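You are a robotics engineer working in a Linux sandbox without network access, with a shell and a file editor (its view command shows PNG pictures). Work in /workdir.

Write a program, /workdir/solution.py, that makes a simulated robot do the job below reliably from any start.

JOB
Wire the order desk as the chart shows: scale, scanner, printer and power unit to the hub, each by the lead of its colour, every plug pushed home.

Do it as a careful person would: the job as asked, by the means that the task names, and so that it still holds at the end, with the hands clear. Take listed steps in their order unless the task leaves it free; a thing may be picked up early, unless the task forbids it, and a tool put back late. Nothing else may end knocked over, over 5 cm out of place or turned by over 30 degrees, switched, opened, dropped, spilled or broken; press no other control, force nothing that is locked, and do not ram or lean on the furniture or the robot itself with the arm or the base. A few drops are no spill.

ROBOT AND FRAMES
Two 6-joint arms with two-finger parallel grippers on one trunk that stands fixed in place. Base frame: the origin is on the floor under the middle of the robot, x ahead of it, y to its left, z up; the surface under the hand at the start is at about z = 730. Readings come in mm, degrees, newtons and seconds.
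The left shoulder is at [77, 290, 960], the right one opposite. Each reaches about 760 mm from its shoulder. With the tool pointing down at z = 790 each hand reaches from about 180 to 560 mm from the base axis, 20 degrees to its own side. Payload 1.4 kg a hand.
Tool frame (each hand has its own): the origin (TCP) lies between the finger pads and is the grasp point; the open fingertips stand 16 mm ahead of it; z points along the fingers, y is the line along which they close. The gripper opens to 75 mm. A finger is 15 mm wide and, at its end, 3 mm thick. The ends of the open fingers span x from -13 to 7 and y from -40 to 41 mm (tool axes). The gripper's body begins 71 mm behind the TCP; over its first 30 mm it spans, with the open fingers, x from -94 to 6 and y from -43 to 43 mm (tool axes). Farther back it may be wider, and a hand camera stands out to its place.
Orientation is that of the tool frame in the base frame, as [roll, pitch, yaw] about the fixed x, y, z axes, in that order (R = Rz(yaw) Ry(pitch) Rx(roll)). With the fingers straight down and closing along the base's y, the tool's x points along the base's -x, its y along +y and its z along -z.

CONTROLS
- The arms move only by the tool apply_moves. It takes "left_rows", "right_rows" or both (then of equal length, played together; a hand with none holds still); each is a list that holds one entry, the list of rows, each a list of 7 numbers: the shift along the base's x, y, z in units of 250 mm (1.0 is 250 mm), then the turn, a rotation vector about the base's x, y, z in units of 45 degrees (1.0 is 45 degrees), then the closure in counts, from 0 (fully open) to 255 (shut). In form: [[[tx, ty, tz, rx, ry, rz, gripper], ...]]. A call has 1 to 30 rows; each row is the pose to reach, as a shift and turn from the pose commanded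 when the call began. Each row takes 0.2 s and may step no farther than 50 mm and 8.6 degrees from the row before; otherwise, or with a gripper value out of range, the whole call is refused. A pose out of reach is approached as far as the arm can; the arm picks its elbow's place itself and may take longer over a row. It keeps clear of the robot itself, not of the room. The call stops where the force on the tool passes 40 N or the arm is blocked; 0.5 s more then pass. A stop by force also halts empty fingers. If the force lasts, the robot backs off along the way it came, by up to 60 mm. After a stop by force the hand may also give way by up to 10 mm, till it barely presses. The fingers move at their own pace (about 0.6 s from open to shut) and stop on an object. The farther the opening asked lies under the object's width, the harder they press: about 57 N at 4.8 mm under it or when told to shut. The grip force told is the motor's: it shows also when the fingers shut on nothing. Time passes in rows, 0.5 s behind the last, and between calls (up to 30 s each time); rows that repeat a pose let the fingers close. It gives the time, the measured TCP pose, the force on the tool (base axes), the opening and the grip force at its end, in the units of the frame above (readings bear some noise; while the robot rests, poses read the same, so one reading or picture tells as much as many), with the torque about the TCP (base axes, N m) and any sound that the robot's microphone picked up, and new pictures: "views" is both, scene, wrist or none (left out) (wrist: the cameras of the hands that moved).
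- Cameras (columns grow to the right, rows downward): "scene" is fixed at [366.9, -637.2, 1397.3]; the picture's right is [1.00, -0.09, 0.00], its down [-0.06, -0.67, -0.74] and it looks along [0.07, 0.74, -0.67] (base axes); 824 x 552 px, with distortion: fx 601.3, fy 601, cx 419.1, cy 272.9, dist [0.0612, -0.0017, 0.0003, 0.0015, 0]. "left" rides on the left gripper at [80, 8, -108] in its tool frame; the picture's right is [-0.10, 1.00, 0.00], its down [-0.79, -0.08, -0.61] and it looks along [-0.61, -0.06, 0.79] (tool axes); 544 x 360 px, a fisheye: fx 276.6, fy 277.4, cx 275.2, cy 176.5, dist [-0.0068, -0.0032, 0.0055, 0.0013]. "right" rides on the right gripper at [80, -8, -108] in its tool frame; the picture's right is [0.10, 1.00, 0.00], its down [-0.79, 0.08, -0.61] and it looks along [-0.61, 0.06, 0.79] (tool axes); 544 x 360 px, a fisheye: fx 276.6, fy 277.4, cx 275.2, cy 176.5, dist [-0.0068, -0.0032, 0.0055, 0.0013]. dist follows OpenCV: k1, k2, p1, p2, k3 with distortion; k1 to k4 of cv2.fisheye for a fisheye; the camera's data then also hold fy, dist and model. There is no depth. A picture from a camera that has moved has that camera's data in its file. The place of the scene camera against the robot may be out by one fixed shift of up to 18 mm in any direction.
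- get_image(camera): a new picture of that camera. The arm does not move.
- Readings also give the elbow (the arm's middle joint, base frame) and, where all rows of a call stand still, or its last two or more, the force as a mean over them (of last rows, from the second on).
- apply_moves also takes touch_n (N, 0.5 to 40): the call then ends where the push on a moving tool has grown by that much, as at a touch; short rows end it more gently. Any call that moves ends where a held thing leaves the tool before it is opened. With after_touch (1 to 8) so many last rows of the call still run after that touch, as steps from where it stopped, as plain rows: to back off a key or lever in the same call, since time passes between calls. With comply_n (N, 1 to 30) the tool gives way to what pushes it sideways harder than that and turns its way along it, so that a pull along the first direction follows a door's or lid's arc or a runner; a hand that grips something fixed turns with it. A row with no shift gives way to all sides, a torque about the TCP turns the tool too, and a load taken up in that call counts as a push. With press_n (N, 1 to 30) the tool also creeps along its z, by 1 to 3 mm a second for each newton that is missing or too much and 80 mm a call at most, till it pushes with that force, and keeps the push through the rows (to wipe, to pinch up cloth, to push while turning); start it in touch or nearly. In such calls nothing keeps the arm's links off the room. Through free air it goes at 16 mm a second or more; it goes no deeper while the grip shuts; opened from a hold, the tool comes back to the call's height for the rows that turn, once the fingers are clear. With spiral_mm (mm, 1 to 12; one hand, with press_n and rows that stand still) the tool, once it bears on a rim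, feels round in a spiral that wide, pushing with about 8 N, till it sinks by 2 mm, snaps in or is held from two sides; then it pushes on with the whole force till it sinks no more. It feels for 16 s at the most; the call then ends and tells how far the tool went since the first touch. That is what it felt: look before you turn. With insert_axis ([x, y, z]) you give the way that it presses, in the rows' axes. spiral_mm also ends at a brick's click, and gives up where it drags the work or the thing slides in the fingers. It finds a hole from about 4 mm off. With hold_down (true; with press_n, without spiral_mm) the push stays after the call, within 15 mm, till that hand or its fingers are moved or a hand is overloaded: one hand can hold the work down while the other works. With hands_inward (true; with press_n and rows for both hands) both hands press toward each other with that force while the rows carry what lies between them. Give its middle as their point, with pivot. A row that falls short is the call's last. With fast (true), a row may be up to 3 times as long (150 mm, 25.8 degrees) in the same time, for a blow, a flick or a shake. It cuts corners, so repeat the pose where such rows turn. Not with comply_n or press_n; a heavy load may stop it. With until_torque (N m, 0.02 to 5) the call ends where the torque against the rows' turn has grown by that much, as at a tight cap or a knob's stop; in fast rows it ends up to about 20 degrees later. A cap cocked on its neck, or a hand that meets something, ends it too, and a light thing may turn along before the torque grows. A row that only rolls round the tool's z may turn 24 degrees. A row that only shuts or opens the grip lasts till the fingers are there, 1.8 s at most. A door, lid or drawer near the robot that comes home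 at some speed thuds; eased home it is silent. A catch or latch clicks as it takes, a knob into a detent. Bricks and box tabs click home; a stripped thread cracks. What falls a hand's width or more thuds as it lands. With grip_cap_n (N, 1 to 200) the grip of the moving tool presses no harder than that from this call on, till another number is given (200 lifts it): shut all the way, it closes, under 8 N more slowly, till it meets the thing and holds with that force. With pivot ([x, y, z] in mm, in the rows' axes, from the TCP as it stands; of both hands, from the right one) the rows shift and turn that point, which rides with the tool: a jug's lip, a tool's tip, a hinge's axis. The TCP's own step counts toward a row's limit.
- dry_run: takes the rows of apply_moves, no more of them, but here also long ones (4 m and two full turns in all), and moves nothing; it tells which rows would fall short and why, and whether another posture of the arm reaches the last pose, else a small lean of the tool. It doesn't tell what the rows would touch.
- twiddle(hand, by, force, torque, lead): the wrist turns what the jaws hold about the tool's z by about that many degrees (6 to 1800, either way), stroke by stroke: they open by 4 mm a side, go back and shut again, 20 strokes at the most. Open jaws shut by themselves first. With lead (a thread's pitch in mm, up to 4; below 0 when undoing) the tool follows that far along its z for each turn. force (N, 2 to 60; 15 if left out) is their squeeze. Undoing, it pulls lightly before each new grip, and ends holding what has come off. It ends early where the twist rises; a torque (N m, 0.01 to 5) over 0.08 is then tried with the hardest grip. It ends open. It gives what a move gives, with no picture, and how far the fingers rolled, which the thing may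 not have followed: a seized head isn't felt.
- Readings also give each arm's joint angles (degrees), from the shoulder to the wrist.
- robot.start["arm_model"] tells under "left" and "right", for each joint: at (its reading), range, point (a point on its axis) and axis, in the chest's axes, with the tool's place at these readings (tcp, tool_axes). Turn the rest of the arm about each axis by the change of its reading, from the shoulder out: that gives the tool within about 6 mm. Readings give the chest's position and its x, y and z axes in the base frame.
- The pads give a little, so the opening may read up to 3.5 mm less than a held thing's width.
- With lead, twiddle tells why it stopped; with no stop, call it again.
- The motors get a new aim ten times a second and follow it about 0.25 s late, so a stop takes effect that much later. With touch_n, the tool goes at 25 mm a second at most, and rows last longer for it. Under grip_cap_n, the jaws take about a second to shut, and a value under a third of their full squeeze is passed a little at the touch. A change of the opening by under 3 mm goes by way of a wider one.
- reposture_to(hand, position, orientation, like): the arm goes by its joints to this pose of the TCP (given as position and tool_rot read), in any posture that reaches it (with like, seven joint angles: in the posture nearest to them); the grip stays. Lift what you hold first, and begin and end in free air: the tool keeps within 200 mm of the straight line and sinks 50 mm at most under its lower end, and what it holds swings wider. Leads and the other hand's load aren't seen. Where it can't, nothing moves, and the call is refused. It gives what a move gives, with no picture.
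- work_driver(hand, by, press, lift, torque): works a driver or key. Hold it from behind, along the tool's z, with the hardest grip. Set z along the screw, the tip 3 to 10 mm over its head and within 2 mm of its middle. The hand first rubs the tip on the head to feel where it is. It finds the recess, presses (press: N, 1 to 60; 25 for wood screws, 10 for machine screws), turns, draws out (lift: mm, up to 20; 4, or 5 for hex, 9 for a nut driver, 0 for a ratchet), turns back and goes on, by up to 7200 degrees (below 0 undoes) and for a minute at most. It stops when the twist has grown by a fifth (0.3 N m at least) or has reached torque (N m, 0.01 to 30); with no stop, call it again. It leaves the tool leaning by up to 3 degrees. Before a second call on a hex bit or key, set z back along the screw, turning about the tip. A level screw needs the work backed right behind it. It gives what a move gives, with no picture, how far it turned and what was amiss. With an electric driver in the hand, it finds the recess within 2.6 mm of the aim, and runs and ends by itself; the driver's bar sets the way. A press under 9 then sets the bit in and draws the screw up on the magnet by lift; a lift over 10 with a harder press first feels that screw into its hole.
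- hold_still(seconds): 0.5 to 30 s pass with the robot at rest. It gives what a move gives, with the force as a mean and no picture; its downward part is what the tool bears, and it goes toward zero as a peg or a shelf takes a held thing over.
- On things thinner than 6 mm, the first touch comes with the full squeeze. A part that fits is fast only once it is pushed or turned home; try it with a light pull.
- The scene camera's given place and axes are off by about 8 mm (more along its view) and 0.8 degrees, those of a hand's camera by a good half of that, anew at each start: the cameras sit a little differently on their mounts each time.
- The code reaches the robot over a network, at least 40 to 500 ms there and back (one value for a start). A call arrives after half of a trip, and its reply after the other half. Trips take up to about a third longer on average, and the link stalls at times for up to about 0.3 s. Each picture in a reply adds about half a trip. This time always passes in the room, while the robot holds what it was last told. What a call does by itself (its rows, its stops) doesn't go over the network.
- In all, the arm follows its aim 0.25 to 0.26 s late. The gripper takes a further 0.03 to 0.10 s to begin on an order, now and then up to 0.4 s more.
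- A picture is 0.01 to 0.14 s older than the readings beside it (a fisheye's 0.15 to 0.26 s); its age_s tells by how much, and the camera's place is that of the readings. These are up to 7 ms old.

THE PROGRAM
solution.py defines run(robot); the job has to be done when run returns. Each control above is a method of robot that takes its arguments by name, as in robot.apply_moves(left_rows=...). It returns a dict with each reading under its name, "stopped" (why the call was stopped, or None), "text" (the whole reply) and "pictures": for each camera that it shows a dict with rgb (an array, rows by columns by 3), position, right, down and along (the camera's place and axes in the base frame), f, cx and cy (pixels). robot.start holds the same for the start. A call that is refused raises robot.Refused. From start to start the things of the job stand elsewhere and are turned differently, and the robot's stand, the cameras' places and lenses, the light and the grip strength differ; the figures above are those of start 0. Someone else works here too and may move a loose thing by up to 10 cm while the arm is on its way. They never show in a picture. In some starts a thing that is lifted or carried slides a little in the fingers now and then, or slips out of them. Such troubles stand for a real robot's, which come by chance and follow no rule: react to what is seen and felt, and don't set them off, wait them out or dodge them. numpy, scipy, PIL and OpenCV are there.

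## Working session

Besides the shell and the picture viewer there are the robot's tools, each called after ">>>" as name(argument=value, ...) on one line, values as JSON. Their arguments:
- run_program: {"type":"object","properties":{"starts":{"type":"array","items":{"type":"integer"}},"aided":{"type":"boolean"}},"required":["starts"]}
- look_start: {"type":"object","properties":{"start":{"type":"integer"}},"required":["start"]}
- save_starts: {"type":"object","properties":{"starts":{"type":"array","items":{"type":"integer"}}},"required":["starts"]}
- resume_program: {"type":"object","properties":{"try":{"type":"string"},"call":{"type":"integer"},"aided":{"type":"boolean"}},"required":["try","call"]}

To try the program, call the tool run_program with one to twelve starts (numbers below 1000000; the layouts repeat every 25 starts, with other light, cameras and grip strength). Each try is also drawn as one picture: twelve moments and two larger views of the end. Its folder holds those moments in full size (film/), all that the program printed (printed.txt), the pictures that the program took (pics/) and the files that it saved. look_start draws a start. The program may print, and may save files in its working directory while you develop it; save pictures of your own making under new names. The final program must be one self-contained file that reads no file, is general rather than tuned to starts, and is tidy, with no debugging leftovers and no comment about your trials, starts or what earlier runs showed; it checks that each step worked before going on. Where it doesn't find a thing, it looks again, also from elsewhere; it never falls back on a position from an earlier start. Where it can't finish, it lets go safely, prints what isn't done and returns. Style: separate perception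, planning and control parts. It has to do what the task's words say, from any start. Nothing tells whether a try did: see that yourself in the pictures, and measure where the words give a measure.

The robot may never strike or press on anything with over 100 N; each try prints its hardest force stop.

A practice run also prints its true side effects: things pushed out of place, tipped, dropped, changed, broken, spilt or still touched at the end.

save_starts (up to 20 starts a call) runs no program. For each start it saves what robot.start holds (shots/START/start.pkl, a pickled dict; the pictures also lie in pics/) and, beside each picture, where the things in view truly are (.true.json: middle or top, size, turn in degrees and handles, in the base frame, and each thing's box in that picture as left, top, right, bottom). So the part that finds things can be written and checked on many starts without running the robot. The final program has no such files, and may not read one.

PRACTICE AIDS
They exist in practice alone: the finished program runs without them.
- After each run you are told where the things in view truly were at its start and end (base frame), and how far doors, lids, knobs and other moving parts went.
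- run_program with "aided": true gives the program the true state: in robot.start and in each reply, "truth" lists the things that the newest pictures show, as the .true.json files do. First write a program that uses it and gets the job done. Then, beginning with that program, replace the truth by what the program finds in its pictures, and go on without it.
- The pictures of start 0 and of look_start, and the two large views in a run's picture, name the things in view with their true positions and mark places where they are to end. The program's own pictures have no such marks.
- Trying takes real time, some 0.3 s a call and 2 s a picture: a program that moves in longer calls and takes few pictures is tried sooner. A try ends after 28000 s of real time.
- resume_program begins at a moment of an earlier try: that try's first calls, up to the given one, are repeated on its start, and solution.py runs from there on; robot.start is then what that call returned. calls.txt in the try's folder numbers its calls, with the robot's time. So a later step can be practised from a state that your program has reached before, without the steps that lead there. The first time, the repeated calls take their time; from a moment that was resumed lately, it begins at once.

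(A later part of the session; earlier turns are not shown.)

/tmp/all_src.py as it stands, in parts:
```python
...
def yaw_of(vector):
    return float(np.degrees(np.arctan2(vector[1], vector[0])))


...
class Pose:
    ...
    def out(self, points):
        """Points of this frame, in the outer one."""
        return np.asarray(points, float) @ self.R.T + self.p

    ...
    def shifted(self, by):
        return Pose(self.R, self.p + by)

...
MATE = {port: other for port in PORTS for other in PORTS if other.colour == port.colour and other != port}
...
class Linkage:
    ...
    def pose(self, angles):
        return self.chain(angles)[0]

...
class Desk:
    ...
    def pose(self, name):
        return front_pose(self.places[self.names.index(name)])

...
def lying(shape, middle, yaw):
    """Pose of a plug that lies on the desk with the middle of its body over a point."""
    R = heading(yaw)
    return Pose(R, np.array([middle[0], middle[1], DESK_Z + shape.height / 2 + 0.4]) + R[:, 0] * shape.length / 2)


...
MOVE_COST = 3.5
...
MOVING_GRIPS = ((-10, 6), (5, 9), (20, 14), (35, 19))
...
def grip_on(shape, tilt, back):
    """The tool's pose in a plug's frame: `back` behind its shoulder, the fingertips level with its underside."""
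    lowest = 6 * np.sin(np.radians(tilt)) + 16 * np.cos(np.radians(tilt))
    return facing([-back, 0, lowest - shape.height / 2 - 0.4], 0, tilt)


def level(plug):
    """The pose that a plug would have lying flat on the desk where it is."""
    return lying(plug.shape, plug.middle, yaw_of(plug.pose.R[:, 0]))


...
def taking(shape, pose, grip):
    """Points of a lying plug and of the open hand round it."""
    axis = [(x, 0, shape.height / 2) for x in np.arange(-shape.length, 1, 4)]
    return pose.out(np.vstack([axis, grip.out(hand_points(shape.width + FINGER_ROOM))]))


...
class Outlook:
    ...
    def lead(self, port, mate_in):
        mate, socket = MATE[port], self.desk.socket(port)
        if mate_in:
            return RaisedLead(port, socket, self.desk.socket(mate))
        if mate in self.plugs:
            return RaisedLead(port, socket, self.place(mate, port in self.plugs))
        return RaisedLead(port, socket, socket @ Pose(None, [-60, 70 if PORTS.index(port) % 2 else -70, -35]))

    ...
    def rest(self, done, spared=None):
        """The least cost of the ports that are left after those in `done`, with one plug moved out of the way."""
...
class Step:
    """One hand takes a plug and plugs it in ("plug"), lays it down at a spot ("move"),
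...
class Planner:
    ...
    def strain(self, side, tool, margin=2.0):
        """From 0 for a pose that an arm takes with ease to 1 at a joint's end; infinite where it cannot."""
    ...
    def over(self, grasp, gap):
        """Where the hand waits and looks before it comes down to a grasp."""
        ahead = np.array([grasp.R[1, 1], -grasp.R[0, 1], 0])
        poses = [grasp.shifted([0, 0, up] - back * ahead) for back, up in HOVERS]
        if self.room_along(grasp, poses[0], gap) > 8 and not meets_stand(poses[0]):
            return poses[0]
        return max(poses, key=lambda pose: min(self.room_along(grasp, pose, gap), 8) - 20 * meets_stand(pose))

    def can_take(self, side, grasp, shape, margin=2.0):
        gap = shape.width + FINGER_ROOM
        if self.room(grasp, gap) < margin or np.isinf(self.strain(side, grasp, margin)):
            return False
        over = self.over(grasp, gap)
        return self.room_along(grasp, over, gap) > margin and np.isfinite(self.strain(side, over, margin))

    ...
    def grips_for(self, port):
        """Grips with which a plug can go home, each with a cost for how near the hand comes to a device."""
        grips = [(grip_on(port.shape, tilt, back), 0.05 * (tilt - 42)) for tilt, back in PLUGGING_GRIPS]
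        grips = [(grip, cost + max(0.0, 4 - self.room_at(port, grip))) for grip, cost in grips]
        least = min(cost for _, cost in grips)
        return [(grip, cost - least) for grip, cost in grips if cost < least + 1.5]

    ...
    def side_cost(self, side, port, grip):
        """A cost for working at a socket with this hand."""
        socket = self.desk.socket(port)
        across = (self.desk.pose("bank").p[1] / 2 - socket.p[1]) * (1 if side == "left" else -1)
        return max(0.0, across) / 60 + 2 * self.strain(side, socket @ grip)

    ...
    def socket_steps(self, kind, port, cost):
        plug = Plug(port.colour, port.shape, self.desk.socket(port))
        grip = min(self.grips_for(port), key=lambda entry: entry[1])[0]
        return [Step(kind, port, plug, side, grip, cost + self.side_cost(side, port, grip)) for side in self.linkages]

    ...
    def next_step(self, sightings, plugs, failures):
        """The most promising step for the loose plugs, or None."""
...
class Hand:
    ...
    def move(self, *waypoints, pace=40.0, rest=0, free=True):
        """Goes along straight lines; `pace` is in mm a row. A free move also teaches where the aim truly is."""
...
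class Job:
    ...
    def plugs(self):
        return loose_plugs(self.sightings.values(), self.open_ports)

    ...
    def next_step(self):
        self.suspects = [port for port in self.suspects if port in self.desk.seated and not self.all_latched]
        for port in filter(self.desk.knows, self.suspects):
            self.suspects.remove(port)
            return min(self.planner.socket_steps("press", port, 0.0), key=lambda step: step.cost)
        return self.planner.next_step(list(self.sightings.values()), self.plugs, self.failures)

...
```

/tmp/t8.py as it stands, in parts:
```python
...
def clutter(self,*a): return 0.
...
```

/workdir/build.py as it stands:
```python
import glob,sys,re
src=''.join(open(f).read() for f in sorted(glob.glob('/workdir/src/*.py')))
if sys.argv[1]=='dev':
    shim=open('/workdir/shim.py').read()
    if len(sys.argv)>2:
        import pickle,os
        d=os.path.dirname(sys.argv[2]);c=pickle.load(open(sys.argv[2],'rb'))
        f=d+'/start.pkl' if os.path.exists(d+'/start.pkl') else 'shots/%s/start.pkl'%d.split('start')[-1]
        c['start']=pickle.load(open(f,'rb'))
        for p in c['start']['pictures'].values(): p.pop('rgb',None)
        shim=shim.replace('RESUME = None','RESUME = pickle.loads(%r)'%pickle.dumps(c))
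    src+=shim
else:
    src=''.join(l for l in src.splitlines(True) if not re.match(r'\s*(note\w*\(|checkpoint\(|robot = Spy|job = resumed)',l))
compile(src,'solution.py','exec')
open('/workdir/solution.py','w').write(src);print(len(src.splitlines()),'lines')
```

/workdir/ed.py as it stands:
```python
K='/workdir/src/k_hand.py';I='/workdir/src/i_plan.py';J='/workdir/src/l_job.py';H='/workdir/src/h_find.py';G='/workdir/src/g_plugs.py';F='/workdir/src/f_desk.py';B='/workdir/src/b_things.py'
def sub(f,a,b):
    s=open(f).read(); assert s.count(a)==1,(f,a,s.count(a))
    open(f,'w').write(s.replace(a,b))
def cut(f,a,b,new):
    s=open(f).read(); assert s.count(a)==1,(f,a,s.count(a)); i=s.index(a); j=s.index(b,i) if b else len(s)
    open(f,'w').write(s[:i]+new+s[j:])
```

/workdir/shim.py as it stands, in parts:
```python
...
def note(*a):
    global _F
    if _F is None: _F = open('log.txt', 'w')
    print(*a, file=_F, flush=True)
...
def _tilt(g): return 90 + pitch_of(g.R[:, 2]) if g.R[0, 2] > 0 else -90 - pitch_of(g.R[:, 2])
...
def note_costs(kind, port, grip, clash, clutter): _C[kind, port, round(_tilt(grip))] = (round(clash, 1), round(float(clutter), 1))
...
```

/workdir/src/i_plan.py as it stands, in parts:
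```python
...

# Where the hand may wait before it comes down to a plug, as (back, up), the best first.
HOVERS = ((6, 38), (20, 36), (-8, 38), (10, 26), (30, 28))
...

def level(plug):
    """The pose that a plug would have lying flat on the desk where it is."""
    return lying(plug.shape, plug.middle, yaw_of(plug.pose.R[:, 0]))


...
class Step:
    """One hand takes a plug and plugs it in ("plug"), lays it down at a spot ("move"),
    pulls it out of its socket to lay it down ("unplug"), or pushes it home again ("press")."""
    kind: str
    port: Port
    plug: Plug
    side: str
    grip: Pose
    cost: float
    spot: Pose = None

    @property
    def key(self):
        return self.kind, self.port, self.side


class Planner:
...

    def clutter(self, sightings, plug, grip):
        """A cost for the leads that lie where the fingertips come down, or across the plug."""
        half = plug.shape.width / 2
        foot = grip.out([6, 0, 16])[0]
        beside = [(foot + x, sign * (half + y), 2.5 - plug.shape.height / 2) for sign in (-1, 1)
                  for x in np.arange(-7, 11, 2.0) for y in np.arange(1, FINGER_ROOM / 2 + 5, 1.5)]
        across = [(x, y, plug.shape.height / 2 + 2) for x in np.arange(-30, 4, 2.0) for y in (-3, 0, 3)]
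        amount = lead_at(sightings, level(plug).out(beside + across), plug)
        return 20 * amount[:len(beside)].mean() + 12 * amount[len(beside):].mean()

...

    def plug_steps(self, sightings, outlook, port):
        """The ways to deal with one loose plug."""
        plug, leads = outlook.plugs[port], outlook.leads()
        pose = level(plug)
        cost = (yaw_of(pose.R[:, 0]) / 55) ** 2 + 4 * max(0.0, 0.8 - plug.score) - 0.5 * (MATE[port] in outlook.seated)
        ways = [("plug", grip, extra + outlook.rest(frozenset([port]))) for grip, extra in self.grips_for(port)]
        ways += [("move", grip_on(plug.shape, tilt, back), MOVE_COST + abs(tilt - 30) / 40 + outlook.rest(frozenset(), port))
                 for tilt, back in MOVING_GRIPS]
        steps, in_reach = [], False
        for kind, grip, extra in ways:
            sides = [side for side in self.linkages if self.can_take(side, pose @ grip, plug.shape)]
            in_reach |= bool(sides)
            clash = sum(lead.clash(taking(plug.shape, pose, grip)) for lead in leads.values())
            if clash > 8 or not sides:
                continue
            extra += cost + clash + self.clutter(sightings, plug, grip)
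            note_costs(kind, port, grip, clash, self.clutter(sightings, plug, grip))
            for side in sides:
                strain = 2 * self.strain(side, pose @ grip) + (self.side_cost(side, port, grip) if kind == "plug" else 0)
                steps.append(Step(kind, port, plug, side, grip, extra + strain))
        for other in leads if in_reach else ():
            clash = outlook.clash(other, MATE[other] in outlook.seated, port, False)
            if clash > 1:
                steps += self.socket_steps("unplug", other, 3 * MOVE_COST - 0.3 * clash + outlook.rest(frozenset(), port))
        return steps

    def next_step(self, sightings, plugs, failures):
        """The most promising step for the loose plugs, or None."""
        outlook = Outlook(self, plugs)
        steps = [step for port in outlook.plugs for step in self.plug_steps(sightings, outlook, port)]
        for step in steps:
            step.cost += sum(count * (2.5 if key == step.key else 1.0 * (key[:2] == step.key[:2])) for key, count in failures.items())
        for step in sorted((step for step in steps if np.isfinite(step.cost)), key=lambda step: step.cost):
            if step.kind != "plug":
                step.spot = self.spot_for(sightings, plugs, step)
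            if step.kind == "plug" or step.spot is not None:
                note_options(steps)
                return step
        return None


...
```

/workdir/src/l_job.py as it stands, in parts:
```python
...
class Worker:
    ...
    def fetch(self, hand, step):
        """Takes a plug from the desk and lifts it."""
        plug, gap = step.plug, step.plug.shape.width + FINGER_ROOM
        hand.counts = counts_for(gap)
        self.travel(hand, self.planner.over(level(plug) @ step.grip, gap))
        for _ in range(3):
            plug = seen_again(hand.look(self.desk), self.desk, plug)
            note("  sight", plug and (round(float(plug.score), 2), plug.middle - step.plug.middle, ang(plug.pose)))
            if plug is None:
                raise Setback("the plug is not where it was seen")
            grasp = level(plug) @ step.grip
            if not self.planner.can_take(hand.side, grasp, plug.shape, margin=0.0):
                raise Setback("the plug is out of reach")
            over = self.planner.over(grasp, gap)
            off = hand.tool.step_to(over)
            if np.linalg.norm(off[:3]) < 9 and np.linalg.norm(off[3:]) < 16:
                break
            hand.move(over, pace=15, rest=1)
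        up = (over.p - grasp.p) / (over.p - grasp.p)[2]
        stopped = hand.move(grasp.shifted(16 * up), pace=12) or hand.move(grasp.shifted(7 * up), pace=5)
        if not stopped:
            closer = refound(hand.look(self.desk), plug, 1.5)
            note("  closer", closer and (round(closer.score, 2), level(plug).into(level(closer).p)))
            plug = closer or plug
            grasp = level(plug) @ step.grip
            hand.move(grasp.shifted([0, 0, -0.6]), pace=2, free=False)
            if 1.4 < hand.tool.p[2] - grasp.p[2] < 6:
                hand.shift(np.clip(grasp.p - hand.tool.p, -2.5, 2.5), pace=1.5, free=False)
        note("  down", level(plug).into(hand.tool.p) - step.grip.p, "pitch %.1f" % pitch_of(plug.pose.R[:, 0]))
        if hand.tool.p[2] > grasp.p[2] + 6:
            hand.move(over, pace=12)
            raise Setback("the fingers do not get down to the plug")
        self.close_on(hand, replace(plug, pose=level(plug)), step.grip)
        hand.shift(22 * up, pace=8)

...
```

```bash
cd /workdir && cat src/k_hand.py shim.py; cat /tmp/t8.py; cat off.py
```

```text
# ======================================================================================
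# Control: one arm
# ======================================================================================

FALLS_SHORT = "the arm falls short"


def counts_for(gap):
    return float(np.clip(255.0 * (1 - gap / 75.0), 0, 255))


class Setback(Exception):
    """A step did not work out; the job goes on with a fresh look."""


class Hand:
    """One arm with its gripper and camera. Its methods take and give true poses, not read ones."""

    def __init__(self, robot, side, sounds):
        self.robot, self.side, self.sounds = robot, side, sounds
        self.sign = 1 if side == "left" else -1
        self.linkage = Linkage(robot.start, side)
        picture = robot.start["pictures"][side]
        self.lens = Lens(picture)
        self._take_readings(robot.start)
        self.aim = self.goal = self.read
        self.free_moves = 0
        self.counts = 0.0
        self.error = np.zeros(6)
        self.fixed_at = None
        self.nominal_mount = self.mount = self.read.inv @ read_camera(picture)
        self.mount_steps = []
        self.load = self.taken = None

    def _call(self, control, **arguments):
        reply = getattr(self.robot, control)(**arguments)
        for line in reply.get("text", "").splitlines():
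            if line.startswith("heard:"):
                self.sounds.update(snap=line.count("snap"), pop=line.count("pop"))
        return reply

    def _take_readings(self, reply):
        self.read = read_tool(reply, self.side)
        self.angles = self.linkage.solve(self.read, np.array(reply[self.side + "_joint angles"])[Linkage.JOINTS])
        self.gap = reply[self.side + "_finger_gap"]

    @property
    def tool(self):
        return self.read.nudged(self.error)

    @property
    def target(self):
        """Where the tool was last told to be."""
        return self.goal.nudged(self.error)

    @property
    def holds(self):
        return self.load is not None and -3.0 < self.gap - self.load.shape.width < 1.5

    def as_read(self, pose):
        return pose.nudged(-self.error)

    def _rows(self, aims):
        rows = [[*map(float, step[3:] / 250), *map(float, step[:3] / 45), self.counts] for step in map(self.aim.step_to, aims)]
        return {self.side + "_rows": [rows]}

    def _play(self, aims):
        """Sends aims as rows, with rows between those that lie far apart. Returns why the arm stopped."""
        aims = [pose for start, end in zip([self.aim] + aims, aims) for pose in between(start, end, 48, 8.3)]
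        for first in range(0, len(aims), 30):
            part = aims[first:first + 30]
            reply = self._call("apply_moves", **self._rows(part))
            self._take_readings(reply)
            self.aim = part[-1]
            stopped = reply["stopped"] or (FALLS_SHORT if "out of reach" in reply["text"] else None)
            if stopped:
                self.aim, self.goal, self.free_moves = self.read, self.read, 0
            if stopped or "leant on" in reply["text"]:
                return stopped or "the arm touches something"
        return None

    def follow(self, poses, forces=None, point=None):
        """Goes through poses, one a row, leading each joint by its dead band and by what the forces need."""
        angles, aims = self.angles, []
        lead = np.zeros(6)
        for index, pose in enumerate(poses):
            self.goal = self.as_read(pose)
            before, angles = angles, self.linkage.solve(self.goal, angles)
            lead = np.clip(lead + (angles - before) * 6, -1, 1)
            aim = angles + lead * Linkage.DEAD_BAND
            if forces is not None:
                aim = aim + self.linkage.wind_up(angles, forces[index], self.linkage.pose(angles).out(point))
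            aims.append(self.goal @ self.linkage.pose(angles).inv @ self.linkage.pose(aim))
        return self._play(aims)

    def move(self, *waypoints, pace=40.0, rest=0, free=True):
        """Goes along straight lines; `pace` is in mm a row. A free move also teaches where the aim truly is."""
        poses = [self.target]
        for waypoint in waypoints:
            if waypoint is waypoints[-1] or np.abs(poses[-1].step_to(waypoint)).max() > 1:
                poses += between(poses[-1], waypoint, pace, 7.0)
        stopped = self.follow(poses[1:] + poses[-1:] * rest)
        miss = self.goal.step_to(self.read)
        far = np.linalg.norm(miss[3:]) > 10
        if free and not stopped and (not far or self.goal.p[2] > DESK_Z + 35):
            self.free_moves = 1 if far else self.free_moves + 1
            self.aim = self.aim.nudged(miss * max(0.8 / self.free_moves, 0.2))
        return stopped

    def shift(self, by, **options):
        return self.move(self.target.shifted(by), **options)

    def grip(self, gap):
        self.counts = counts_for(gap)
        self._play([self.aim])

    def picture(self):
        view = View(self.lens, self._call("get_image", camera=self.side)["pictures"][self.side], self.tool, self.gap)
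        if self.gap > 45:
            mount = fit_mount(view, self.nominal_mount) if len(self.mount_steps) < 7 else None
            if mount is not None:
                self.mount_steps.append(self.nominal_mount.step_to(mount))
                self.mount = self.nominal_mount.nudged(np.median(self.mount_steps, axis=0))
        view.camera = self.tool @ self.mount
        hidden = hidden_by_hand(self.lens, self.mount, self.gap).astype(np.uint8)
        if self.load is not None:
            draw_plug(hidden, view, self.load.shape, self.tool @ self.load.pose)
        view.hidden = view.covered = hidden > 0
        return view

    def look(self, desk):
        """A picture, placed by the fronts in it; that also renews the arm's error."""
        view = self.picture()
        near = self.fixed_at is not None and np.abs(self.fixed_at.step_to(self.read) / [1, 1, 1, 8, 8, 8]).max() < 12
        doubt = (0.7, 2.0) if near else (2.5, 3.0)
        desk.locate(view, doubt)
        desk.discover(view, doubt)
        if view.located:
            self.error = self.read.step_to(view.camera @ self.mount.inv)
            self.fixed_at = self.read
        note_look(self, view, desk)
        return view


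# ---- dev shim
import pickle, os, time
np.set_printoptions(precision=2, suppress=True, linewidth=220)
_F = None
_S = dict(n=0, t=0, truth=[], looks=[], t0=time.time())
RESUME = None
def note(*a):
    global _F
    if _F is None: _F = open('log.txt', 'w')
    print(*a, file=_F, flush=True)
class Spy:
    def __init__(s, r):
        s.r = r; s.start = r.start; s.Refused = r.Refused
        if RESUME:
            for p in RESUME['start']['pictures'].values(): p['rgb'] = np.zeros((360, 544, 3), np.uint8)
            s.start = {**RESUME['start'], **r.start, 'pictures': RESUME['start']['pictures']}
        pickle.dump({**s.start, 'pictures': {k: {a: b for a, b in p.items() if a != 'rgb'} for k, p in s.start['pictures'].items()}}, open('start.pkl', 'wb'))
    def __getattr__(s, k):
        def f(**kw):
            o = getattr(s.r, k)(**kw); _S['n'] += 1
            if 'time_s' in o: _S['t'] = o['time_s']
            if o.get('truth'): _S['truth'] = o['truth']
            if k == 'apply_moves':
                h = 'left' if 'left_rows' in kw else 'right'
                ex = [l for l in o['text'].split('\n') if not l.startswith(('left_', 'right_', 'chest', 'time', 'stops so')) and 'joints allow' not in l]
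                note('    #%d t=%.0f' % (_S['n'], o['time_s']), h[0], len(kw[h + '_rows'][0]), o[h + '_position'], 'F', o[h + '_contact_force'], 'gap', o[h + '_finger_gap'], ex or '')
            elif k == 'dry_run' and 'short' in o['text']: note('    #%d' % _S['n'], o['text'][:200])
            return o
        return f
def ang(P): return 'yaw %.1f pitch %.1f roll %.1f' % (yaw_of(P.R[:, 0]), pitch_of(P.R[:, 0]), pitch_of(P.R[:, 1]))
def _p(P): return (P.R, P.p)
def note_look(hand, view, desk):
    note('   look #%d' % _S['n'], hand.side[0], view.located and view.good, hand.error)
    _S['looks'].append(dict(n=_S['n'], side=hand.side, camera=_p(view.camera), mount=_p(hand.mount), read=_p(hand.read), gap=hand.gap, located=view.located,
        names=list(desk.names), places=desk.places.copy(), cov=desk.covariance.copy(), seated=[PORTS.index(p) for p in desk.seated], truth=_S['truth'],
        load=hand.load and (hand.load.colour, hand.load.shape.name, _p(hand.load.pose))))
    pickle.dump(_S['looks'], open('looks.pkl', 'wb'))
def _d(Q): return '%s %s' % (Q.p.round(1), turn_vector(Q.R).round(1))
def _nm(q): return '%s/%s' % (q.colour[0], q.device[:3])
def _tilt(g): return 90 + pitch_of(g.R[:, 2]) if g.R[0, 2] > 0 else -90 - pitch_of(g.R[:, 2])
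def note_taken(hand, grip, squared, share):
    note('  taken gap %.1f share %.2f' % (hand.gap, share), 'vs plan', _d(grip @ hand.taken), 'vs guess', _d(squared.inv @ hand.taken))
def note_load(hand, taken, pose, share, slid, slid_share, moved):
    note('  load gap %.1f' % hand.gap, 'tight %.2f' % share, _d(taken.inv @ pose), 'moved %.1f' % moved, 'loose %.2f' % slid_share, _d(taken.inv @ slid))
_C = {}
def note_costs(kind, port, grip, clash, clutter): _C[kind, port, round(_tilt(grip))] = (round(clash, 1), round(float(clutter), 1))
def note_options(steps):
    best = {}
    for s in sorted(steps, key=lambda s: s.cost): best.setdefault((s.kind, s.port), s)
    note(' options', ' '.join('%s:%s:%s%.0f=%.1f' % (s.kind[0], _nm(s.port), s.side[0], _tilt(s.grip), s.cost) for s in list(best.values())[:10]))
def note_step(job, step):
    note('STEP #%d t=%.0f real=%.0f' % (_S['n'], _S['t'], time.time() - _S['t0']), step.kind, _nm(step.port), step.side, 'tilt %.0f' % _tilt(step.grip), 'cost %.1f' % step.cost,
         step.plug.middle.round(0), 'yaw %.0f' % yaw_of(step.plug.pose.R[:, 0]), 'SPOT %s' % step.spot.p.round(0) if step.spot is not None else '', 'cc', _C.get((step.kind, step.port, round(_tilt(step.grip)))))
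def note_plugs(job):
    plugs = job.plugs
    note('PLUGS', ' '.join('%s(%d,%d|%d|%.2f)' % (_nm(q), *p.middle[:2], yaw_of(p.pose.R[:, 0]), p.score) for q, p in plugs.items()), 'missing', [_nm(q) for q in job.open_ports if q not in plugs])
    note(' map', job.desk.names, job.desk.places.round(1).tolist())
def note_contrary(job, port, seen):
    if job.contrary[port]: note('CONTRARY #%d' % _S['n'], _nm(port), seen)
def _seat(desk, view, port):
    P = find_seated(view, desk, port)
    return '%s %s' % (_nm(port), P and '%s %.2f' % (desk.socket(port).into(P.pose.p).round(1), P.score))
def note_seat(worker, hand, port): note('SEAT', _seat(worker.desk, hand.look(worker.desk), port))
def note_all_seats(job):
    for s in job.sightings.values(): note('SEATS', ' | '.join(_seat(job.desk, s.view, p) for p in PORTS if job.desk.knows(p) and filled(s.view, job.desk, p) is not None))
    note('END t=%.0f real=%.0f' % (_S['t'], time.time() - _S['t0']), dict(job.worker.sounds), [_nm(p) for p in job.open_ports])
def _state(o):
    return {k: (('Pose', v.R, v.p) if isinstance(v, Pose) else v) for k, v in vars(o).items() if k not in ('robot', 'lens', 'linkage', 'load', 'sounds')}
def checkpoint(job):
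    d = job.desk
    pickle.dump(dict(hands={s: _state(h) for s, h in job.worker.hands.items()}, desk=(d.names, d.places, d.covariance, [PORTS.index(p) for p in d.seated]), n=_S['n'],
        sounds=dict(job.worker.sounds), shoves=job.shoves), open('ck_%d.pkl' % _S['n'], 'wb'))
    note('CHECKPOINT', _S['n'])
    if _S['t'] > 1000: note('END cut'); raise SystemExit
def resumed(job, robot):
    if RESUME:
        c = RESUME; _S['n'] = c['n']
        for s, h in job.worker.hands.items():
            for k, v in c['hands'][s].items(): setattr(h, k, Pose(v[1], v[2]) if isinstance(v, tuple) and v[0] == 'Pose' else v)
        d = job.desk; d.names, d.places, d.covariance = c['desk'][:3]; d.seated.update(PORTS[i] for i in c['desk'][3])
        job.worker.sounds.update(c['sounds']); job.shoves = c['shoves']
        job.find_bank = lambda: True
    return job
_run = run
def run(robot):
    import traceback, sys, io
    out, sys.stdout = sys.stdout, io.StringIO()
    try: _run(robot)
    except SystemExit: print('CUT')
    except Exception: note('END CRASH', traceback.format_exc()); print('CRASH')
    text, sys.stdout = sys.stdout.getvalue().splitlines(), out
    print(len([l for l in text if l.startswith('Setback')]), 'setbacks;', ' '.join(l for l in text if not l.startswith('Setback'))[:120])
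exec(open('/workdir/off.py').read())
import time
def clutter(self,*a): return 0.
Planner.clutter=clutter
def lead_at(s,p,q): return np.zeros(len(p))
for s in range(25):
    D,plugs=layout(s);P=Planner(D,LK);t=time.time();seq=[];tot=0
    for k in range(14):
        if not plugs: break
        st_=P.next_step([],plugs,Counter())
        if st_ is None: seq.append('STUCK');break
        if k==0: c0=st_.cost;t0=time.time()-t
        if st_.kind=='plug':
            m=MATE[st_.port]
            if m in plugs: plugs[m]=replace(plugs[m],pose=dragged(plugs[m],plugs[st_.port],D.socket(st_.port)))
            del plugs[st_.port];D.seated.add(st_.port);seq.append(nm(st_.port))
        else:
            plugs[st_.port]=replace(st_.plug,pose=st_.spot);D.seated.discard(st_.port);seq.append(st_.kind.upper()[:2]+':'+nm(st_.port))
    print(s,'%.1f %.1fs'%(c0,t0),' '.join(seq))
"""offline layouts from truth"""
exec(open('/workdir/rv.py').read())
def things(s):
    T={}
    for f in glob.glob(f'/workdir/shots/{s}/pics/*.true.json'):
        for t in json.load(open(f))['things']: T[(t['name'],tuple(t['centre']))]=t
    return list(T.values())
def layout(s):
    T=things(s);D=Desk();P={}
    for t in T:
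        if t['name']=='postal scale': P['scale']=np.r_[Pose(heading(t['yaw']+90),t['centre']).out([-95,-62,0])[:2],t['yaw']+90]
        if t['name']=='slip printer': P['printer']=np.r_[Pose(heading(t['yaw']+90),t['centre']).out([-75,67,0])[:2],t['yaw']+90]
    if s==0: P['scale']=np.array([587.,261,15])
    ys=[P[k][1]-o for k,o in(('scale',218),('printer',-222)) if k in P];xs=[P[k][0]-10 for k in P]
    known={0:(537,50),1:(437,-50),2:(487,-100),3:(537,100),4:(537,100),6:(487,-100),7:(487,-50),8:(487,50),10:(537,-100),13:(487,-50),14:(487,-50),16:(487,0),17:(487,50),18:(537,-50),19:(487,-50),20:(537,-100),21:(537,50),23:(487,50)}
    b=known.get(s,(37+50*round((np.mean(xs)-37)/50),50*round(np.mean(ys)/50)))
    D.add('bank',[*b,0])
    P.setdefault('printer',np.array([b[0]+20,b[1]-222,-5.]));P.setdefault('scale',np.array([b[0]+10,b[1]+220,5.]))
    for k,v in P.items(): D.add(k,v)
    plugs={};TP=true_plugs(T)
    for c in WIRING:
        ps=sorted([p for p in TP if p.colour==c],key=lambda p:-p.middle[1])
        for port in [q for q in PORTS if q.colour==c]:
            m=[p for p in ps if p.shape is port.shape]
            if m: plugs[port]=m[0];ps.remove(m[0])
    return D,plugs
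st=pickle.load(open('/workdir/shots/0/start.pkl','rb'));LK={s:Linkage(st,s) for s in('left','right')}
def nm(q): return '%s/%s'%(q.colour[0],q.device[:3])
def note_options(s): pass
def note_costs(*a): pass
```

```bash
cd /workdir && python - <<'E'
from ed import *
sub(I,'''# Where the hand may wait''','''# Where a plug cannot be taken in line, the hand comes askew by one of these, and the fingers turn it as they shut.
SKEWS = (0, -15, 15, -25, 25)

# Where the hand may wait''')
sub(I,'''def level(plug):
    """The pose that a plug would have lying flat on the desk where it is."""
    return lying(plug.shape, plug.middle, yaw_of(plug.pose.R[:, 0]))''','''def level(plug, skew=0.0):
    """The pose that a plug would have lying flat on the desk where it is, turned by `skew`."""
    return lying(plug.shape, plug.middle, yaw_of(plug.pose.R[:, 0]) + skew)''')
sub(I,'''    spot: Pose = None

    @property''','''    skew: float = 0.0
    spot: Pose = None

    def grasp(self, plug):
        return level(plug, self.skew) @ self.grip

    @property''')
cut(I,'''    def plug_steps(self, sightings, outlook, port):''','''    def next_step(self, sightings, plugs, failures):''','''    def takings(self, plug):
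        """The steps, with no cost yet, by which a hand can take a loose plug."""
        ways = [("plug", grip, cost) for grip, cost in self.grips_for(plug.port)]
''' if False else '''    def ways_to_take(self, port, plug):
        """The steps in which a hand gets at a loose plug, each with the cost of its grip alone."""
        grips = [("plug", grip, cost) for grip, cost in self.grips_for(port)]
        grips += [("move", grip_on(plug.shape, tilt, back), MOVE_COST + abs(tilt - 30) / 40) for tilt, back in MOVING_GRIPS]
        for skew in SKEWS:
            steps = [Step(kind, port, plug, side, grip, cost + abs(skew) / 15, skew)
                     for kind, grip, cost in grips for side in self.linkages]
            steps = [step for step in steps if self.can_take(step.side, step.grasp(plug), plug.shape)]
            if steps:
                return steps
        return []

    def plug_steps(self, sightings, outlook, port):
        """The ways to deal with one loose plug, with their costs."""
        plug, leads = outlook.plugs[port], outlook.leads()
        cost = (yaw_of(plug.pose.R[:, 0]) / 55) ** 2 + 4 * max(0.0, 0.8 - plug.score) - 0.5 * (MATE[port] in outlook.seated)
        ways, steps = self.ways_to_take(port, plug), []
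        for step in ways:
            clash = sum(lead.clash(taking(plug.shape, level(plug, step.skew), step.grip)) for lead in leads.values())
            if clash > 8:
                continue
            step.cost += cost + clash + self.clutter(sightings, step) + 2 * self.strain(step.side, step.grasp(plug))
            note_costs(step.kind, port, step.grip, clash, self.clutter(sightings, step))
            if step.kind == "plug":
                step.cost += self.side_cost(step.side, port, step.grip) + outlook.rest(frozenset([port]))
            else:
                step.cost += outlook.rest(frozenset(), port)
            steps.append(step)
        for other in leads if ways else ():
            clash = outlook.clash(other, MATE[other] in outlook.seated, port, False)
            if clash > 1:
                steps += self.socket_steps("unplug", other, 3 * MOVE_COST - 0.3 * clash + outlook.rest(frozenset(), port))
        return steps

''')
sub(I,'''    def clutter(self, sightings, plug, grip):
        """A cost for the leads that lie where the fingertips come down, or across the plug."""
        half = plug.shape.width / 2
        foot = grip.out([6, 0, 16])[0]''','''    def clutter(self, sightings, step):
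        """A cost for the leads that lie where the fingertips come down, or across the plug."""
        plug = step.plug
        half = plug.shape.width / 2
        foot = step.grip.out([6, 0, 16])[0]''')
sub(I,"level(plug).out(beside + across)","level(plug, step.skew).out(beside + across)")
sub(J,"self.planner.over(level(plug) @ step.grip, gap))","self.planner.over(step.grasp(plug), gap))")
sub(J,'''            grasp = level(plug) @ step.grip
            if not self.planner''','''            grasp = step.grasp(plug)
            if not self.planner''')
sub(J,'''            grasp = level(plug) @ step.grip
            hand.move(grasp.shifted([0, 0, -0.6])''','''            grasp = step.grasp(plug)
            hand.move(grasp.shifted([0, 0, -0.6])''')
sub(J,"replace(plug, pose=level(plug)), step.grip)","replace(plug, pose=level(plug, step.skew)), step.grip)")
sub(J,'note("  down", level(plug).into','note("  down", level(plug, step.skew).into')
sub('/workdir/shim.py',"'tilt %.0f' % _tilt(step.grip), 'cost","'tilt %.0f' % _tilt(step.grip), 'SKEW %d' % step.skew if step.skew else '', 'cost")
E
python build.py dev && sed -n 1,40p rv.py && time python /tmp/t8.py
```

```text
2225 lines
"""replay helpers: looks of a run"""
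import glob,pickle,json
_src=''.join(open(f).read() for f in sorted(glob.glob('/workdir/src/*.py')))
open('/tmp/all_src.py','w').write(_src)
exec(compile(_src,'/tmp/all_src.py','exec'))
np.set_printoptions(precision=2,suppress=True,linewidth=200)
from mont import mont
SH={s.name:s for s in(USB_A,USB_C,JACK,BARREL,NETWORK)}
_L={}
class Run:
    def __init__(s,d):
        s.d=d='/workdir/runs/'+d;s.looks=pickle.load(open(d+'/looks.pkl','rb'))
        fs=[f for f in sorted(glob.glob(d+'/pics/*.png'),key=lambda f:int(f.split('/')[-1].split('_')[0])) if '/000_' not in f and 'scene' not in f]
        s.files=dict(zip([l['n'] for l in s.looks],fs));s.by={l['n']:l for l in s.looks}
        if len(fs)!=len(s.looks): print('count mismatch',d,len(fs),len(s.looks))
    def view(s,n):
        l=s.by[n];f=s.files[n];p=json.load(open(f[:-4]+'.json'));p=p.get('camera',p);p['rgb']=cv2.imread(f)[:,:,::-1].copy()
        k=(p['f'],p['cx'],p['cy'])
        if k not in _L:_L[k]=Lens(p)
        cam=Pose(*l['camera']);mount=Pose(*l['mount'])
        v=View(_L[k],p,cam@mount.inv,l['gap']);v.camera=cam;v.mount=mount;v.located=l['located'];v.l=l;v.n=n
        h=hidden_by_hand(v.lens,mount,v.gap).astype(np.uint8)
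        v.load=l['load'] and Plug(l['load'][0],SH[l['load'][1]],Pose(*l['load'][2]),1,0)
        if v.load: draw_plug(h,v,v.load.shape,v.tool@v.load.pose)
        v.hidden=v.covered=h>0
        D=Desk();D.names=list(l['names']);D.places=l['places'].copy();D.covariance=l['cov'].copy();D.seated={PORTS[i] for i in l['seated']};v.desk=D
        return v
TOT={47:USB_A,44:USB_C,52:JACK,48:BARREL,51:NETWORK}
def true_plugs(T):
    R=[]
    for t in T:
        if t['name'].endswith(' plug') and 'size' in t and int(max(t['size'])) in TOT:
            sh=TOT[int(max(t['size']))];H=heading(t['yaw']+90,90-t.get('tilt',90))
            R.append(Plug(t['name'][:-5],sh,Pose(H,np.array(t['centre'])+H[:,0]*(max(t['size'])/2-sh.tip)),1,0))
    return R
def crop(v,centre,half=(34,34),k=5,poses=(),gamma=.75,text=''):
    c=np.round(centre).astype(int);a=c-half
    M=np.array([[k,0,-a[0]*k],[0,k,-a[1]*k]],float)
    im=cv2.warpAffine((255*(np.clip(v.rgb,0,255)/255)**gamma).astype(np.uint8),M,(2*half[0]*k,2*half[1]*k),flags=cv2.INTER_CUBIC)[:,:,::-1].copy()
    for (sh,P),col in zip(poses,((0,255,0),(255,0,255),(255,255,0))):
0 4.8 1.1s MO:b/hub w/pow w/hub b/hub b/pri r/hub r/sca y/hub y/sca
1 5.9 1.1s r/sca r/hub w/pow w/hub y/hub y/sca b/hub b/pri
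2 3.0 1.2s r/sca r/hub y/hub y/sca w/hub w/pow b/hub b/pri
3 5.1 1.1s y/hub w/pow w/hub b/hub b/pri r/hub r/sca y/sca
4 1.3 1.1s w/hub w/pow b/hub b/pri r/hub r/sca y/hub y/sca
5 3.2 1.2s w/pow w/hub b/hub b/pri r/hub y/hub y/sca r/sca
6 4.8 1.2s r/hub y/hub y/sca w/hub b/hub w/pow b/pri r/sca
7 5.8 1.1s MO:y/sca MO:y/hub w/pow w/hub r/sca r/hub y/hub y/sca b/hub b/pri
8 7.0 1.3s MO:b/hub w/hub w/pow b/hub b/pri r/hub y/sca y/hub MO:r/sca r/sca
9 2.4 1.3s w/pow w/hub r/sca r/hub y/hub y/sca b/hub b/pri
10 5.8 1.3s w/hub b/pri b/hub w/pow r/sca r/hub y/hub y/sca
11 4.1 1.2s r/sca r/hub y/hub y/sca w/hub w/pow b/pri b/hub
12 3.8 1.2s r/sca r/hub b/hub w/hub w/pow b/pri y/sca y/hub
13 5.4 1.2s MO:y/hub w/pow w/hub r/sca r/hub y/hub b/hub b/pri y/sca
14 6.5 1.3s MO:w/pow w/hub r/hub r/sca y/hub y/sca b/hub w/pow b/pri
15 4.2 1.3s r/hub r/sca w/hub b/hub w/pow b/pri y/hub y/sca
16 3.6 1.3s r/hub w/hub w/pow y/hub y/sca r/sca b/pri b/hub
17 9.5 1.4s MO:r/hub MO:b/hub MO:b/pri MO:r/sca b/pri w/pow w/hub b/hub y/hub r/hub r/sca y/sca
18 0.9 1.3s w/pow w/hub r/sca r/hub y/hub y/sca b/hub b/pri
19 2.5 1.1s r/sca r/hub y/hub y/sca w/hub b/pri b/hub w/pow
20 3.6 1.3s r/hub r/sca y/hub y/sca w/hub b/hub w/pow b/pri
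21 3.1 1.3s r/hub w/pow w/hub y/sca y/hub r/sca b/hub b/pri
22 2.4 1.2s r/hub w/pow w/hub r/sca y/hub y/sca b/hub b/pri
23 6.5 1.1s r/hub w/hub b/hub b/pri y/sca y/hub w/pow MO:r/sca r/sca
24 2.7 1.1s w/pow w/hub b/hub y/sca b/pri r/hub r/sca y/hub
real	2m30.300s
user	2m30.333s
sys	0m0.047s
```

>>> run_program(starts=[53,42], aided=true)

```text
start 53: the program ran to its end; ended at 479 s after 301 calls; force stops 0; side effects: none; picture: runs/023_start53/film.png
truly, at the start (base frame, mm): red lead middle [408.0, 231.0, 734.0]; red plug middle [461.0, 312.0, 736.0], turned -54.0 degrees; red plug middle [501.0, 245.0, 735.0], turned -59.0 degrees; yellow lead middle [407.0, 350.0, 732.0]; yellow plug middle [457.0, 470.0, 734.0], turned -65.0 degrees; yellow plug middle [534.0, 312.0, 735.0], turned -64.0 degrees; blue lead middle [344.0, -190.0, 732.0]; blue plug middle [450.0, -271.0, 736.0], turned -87.0 degrees; blue plug middle [439.0, -96.0, 736.0], turned -87.0 degrees; white lead middle [390.0, -19.0, 733.0]; white plug middle [473.0, -63.0, 736.0], turned -95.0 degrees; white plug middle [480.0, 9.0, 736.0], turned -95.0 degrees
truly, at the end (base frame, mm): red lead middle [436.0, 205.0, 753.0]; red plug middle [523.0, 241.0, 770.0], turned -90.0 degrees; red plug middle [520.0, 169.0, 770.0], turned -90.0 degrees; yellow lead middle [458.0, 234.0, 754.0]; yellow plug middle [577.0, 326.0, 770.0], turned -93.0 degrees; yellow plug middle [520.0, 123.0, 770.0], turned -90.0 degrees; blue lead middle [450.0, -18.0, 748.0]; blue plug middle [567.0, -117.0, 769.0], turned -105.0 degrees; blue plug middle [523.0, 77.0, 770.0], turned -90.0 degrees; white lead middle [435.0, -5.0, 758.0]; white plug middle [521.0, -41.0, 770.0],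 turned -90.0 degrees; white plug middle [521.0, 31.0, 770.0], turned -90.0 degrees; slip printer middle [654.0, -187.0, 794.0], turned -105.0 degrees; postal scale middle [686.0, 385.0, 768.0], turned -93.0 degrees
2 setbacks; All eight plugs are home.

start 42: the program ran to its end; ended at 640 s after 363 calls; force stops 0; side effects: none; picture: runs/023_start42/film.png
truly, at the start (base frame, mm): red lead middle [351.0, 108.0, 733.0]; red plug middle [437.0, 152.0, 736.0], turned -85.0 degrees; red plug middle [441.0, 80.0, 735.0], turned -85.0 degrees; yellow lead middle [322.0, 211.0, 733.0]; yellow plug middle [425.0, 293.0, 734.0], turned -93.0 degrees; yellow plug middle [415.0, 117.0, 735.0], turned -93.0 degrees; blue lead middle [225.0, -85.0, 733.0]; blue plug middle [318.0, -182.0, 736.0], turned -95.0 degrees; blue plug middle [333.0, -8.0, 736.0], turned -95.0 degrees; white lead middle [350.0, 2.0, 733.0]; white plug middle [439.0, -28.0, 736.0], turned -86.0 degrees; white plug middle [434.0, 44.0, 736.0], turned -86.0 degrees; postal scale middle [615.0, 333.0, 768.0], turned -89.0 degrees; slip printer middle [558.0, -206.0, 794.0], turned -93.0 degrees
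truly, at the end (base frame, mm): red lead middle [387.0, 143.0, 759.0]; red plug middle [473.0, 191.0, 770.0], turned -90.0 degrees; red plug middle [470.0, 119.0, 770.0], turned -90.0 degrees; yellow lead middle [418.0, 149.0, 760.0]; yellow plug middle [510.0, 268.0, 770.0], turned -89.0 degrees; yellow plug middle [471.0, 73.0, 770.0], turned -90.0 degrees; blue lead middle [369.0, -60.0, 749.0]; blue plug middle [458.0, -156.0, 770.0], turned -93.0 degrees; blue plug middle [473.0, 27.0, 770.0], turned -90.0 degrees; white lead middle [386.0, -55.0, 757.0]; white plug middle [471.0, -91.0, 770.0], turned -90.0 degrees; white plug middle [471.0, -19.0, 769.0], turned -90.0 degrees; slip printer middle [558.0, -206.0, 794.0], turned -93.0 degrees; postal scale middle [615.0, 333.0, 768.0], turned -89.0 degrees
1 setbacks; All eight plugs are home.
```

```bash
cd /workdir && cat dg.sh sb.sh lg.sh; ./dg.sh 023 | cut -c1-220
```

```text
#!/bin/bash
# digest of a run number
for d in /workdir/runs/$1_start*; do echo "== $d"; grep -E "^(STEP|SETBACK|CONTRARY|END)|leant|pop'\]" $d/log.txt | sed -E 's/ real=[0-9]+//; s/cost //; s/\[ *([-0-9]+)\. +([-0-9]+)\. +[0-9]+\.\]/(\1,\2)/g; s/^STEP //' | cut -c1-110; done
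#!/bin/bash
# setbacks of a run number, each with its step
for d in /workdir/runs/$1_start*; do awk -v d="${d##*/}" '/^STEP/{s=$0; if ($5=="unplug"||$5=="press") print d, s} /^SETBACK/{print d, s, "=>", $0} /^CONTRARY|END CRASH|END cut/{print d,$0} /^    #.*(force|leant|out of reach|pop|thud|left the)/{print d, $1, substr($0, index($0,"gap"), 150)}' $d/log.txt | sed -E 's/ real=[0-9]+//; s/cost //; s/\[ *([-0-9]+)\. +([-0-9]+)\. +[0-9]+\.\]/(\1,\2)/g; s/STEP //; s/SETBACK //; s/^[0-9]+_start//' | cut -c1-170; done
#!/bin/bash
# log of one step: lg.sh 022_start26 192
awk -v n="#$2" '/^STEP/{on=($2==n)} /^CHECKPOINT/{on=0} on' /workdir/runs/$1/log.txt | sed -E 's/array\(//g; s/ +/ /g; s/np.float64//g' | cut -c1-${3:-170}
== /workdir/runs/023_start42
#17 t=28 move r/hub left tilt 35  9.5 (442,80) yaw 6 SPOT (408,199) cc (0, 0.0)
#39 t=66 move r/sca left tilt 35  9.9 (407,158) yaw -15 SPOT (409,251) cc (0, 0.0)
#61 t=105 move b/hub left tilt 35  5.6 (332,-6) yaw -6 SPOT (368,7) cc (0, 0.0)
#84 t=147 move b/pri right tilt 20  6.0 (316,-181) yaw -6 SPOT (413,-154) cc (0, 0.1)
#103 t=178 plug w/pow right tilt 42  1.9 (439,-29) yaw 3  cc (0, 0.0)
#134 t=235 plug w/hub right tilt 42  2.2 (437,43) yaw 20  cc (0.0, 0.0)
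#165 t=290 plug y/hub left tilt 42  4.1 (417,118) yaw -12  cc (0.0, 0.0)
#205 t=362 plug b/pri right tilt 42  6.6 (397,-153) yaw 13  cc (0.0, 0.0)
#229 t=404 plug y/sca left tilt 42  8.2 (430,296) yaw 10  cc (0.0, 0.0)
#259 t=455 plug b/hub left tilt 50  10.8 (389,-31) yaw -13  cc (2.1, 3.4)
SETBACK the plug sits badly in the fingers
#281 t=493 plug b/hub right tilt 42  5.7 (395,29) yaw 5  cc (0.0, 0.0)
#306 t=535 plug r/hub left tilt 46  8.6 (383,262) yaw 79  cc (1.9, 1.1)
#331 t=584 plug r/sca left tilt 50  0.9 (385,218) yaw 46  cc (0.7, 0.0)
END t=636 {'snap': 8, 'pop': 0} []
== /workdir/runs/023_start53
shove
#25 t=43 plug y/hub left tilt 50 SKEW -15 4.9 (537,310) yaw 25  cc (0, 0.0)
SETBACK the plug sits badly in the fingers
#48 t=81 plug w/pow right tilt 42  3.4 (476,-64) yaw -5  cc (0, 0.0)
#78 t=128 plug w/hub right tilt 42  2.8 (489,14) yaw -3  cc (0.0, 0.0)
#108 t=175 plug r/hub left tilt 46  3.4 (505,244) yaw 30  cc (0.0, 0.0)
#139 t=225 plug r/sca left tilt 50  2.4 (450,309) yaw 41  cc (0.0, 0.0)
#169 t=274 plug y/sca left tilt 42  2.3 (458,439) yaw 40  cc (0.0, 0.0)
#194 t=313 plug b/hub left tilt 42  1.6 (440,-95) yaw 4  cc (0.0, 0.0)
#223 t=362 plug b/pri right tilt 42  1.0 (436,-200) yaw -51  cc (0.0, 0.0)
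SETBACK the plug has slid in the fingers
#244 t=392 plug y/hub left tilt 42  2.6 (484,111) yaw -33  cc (0.0, 0.1)
#269 t=432 plug b/pri right tilt 42  2.0 (495,-97) yaw -11  cc (0.0, 0.0)
END t=475 {'snap': 8, 'pop': 0} []
```

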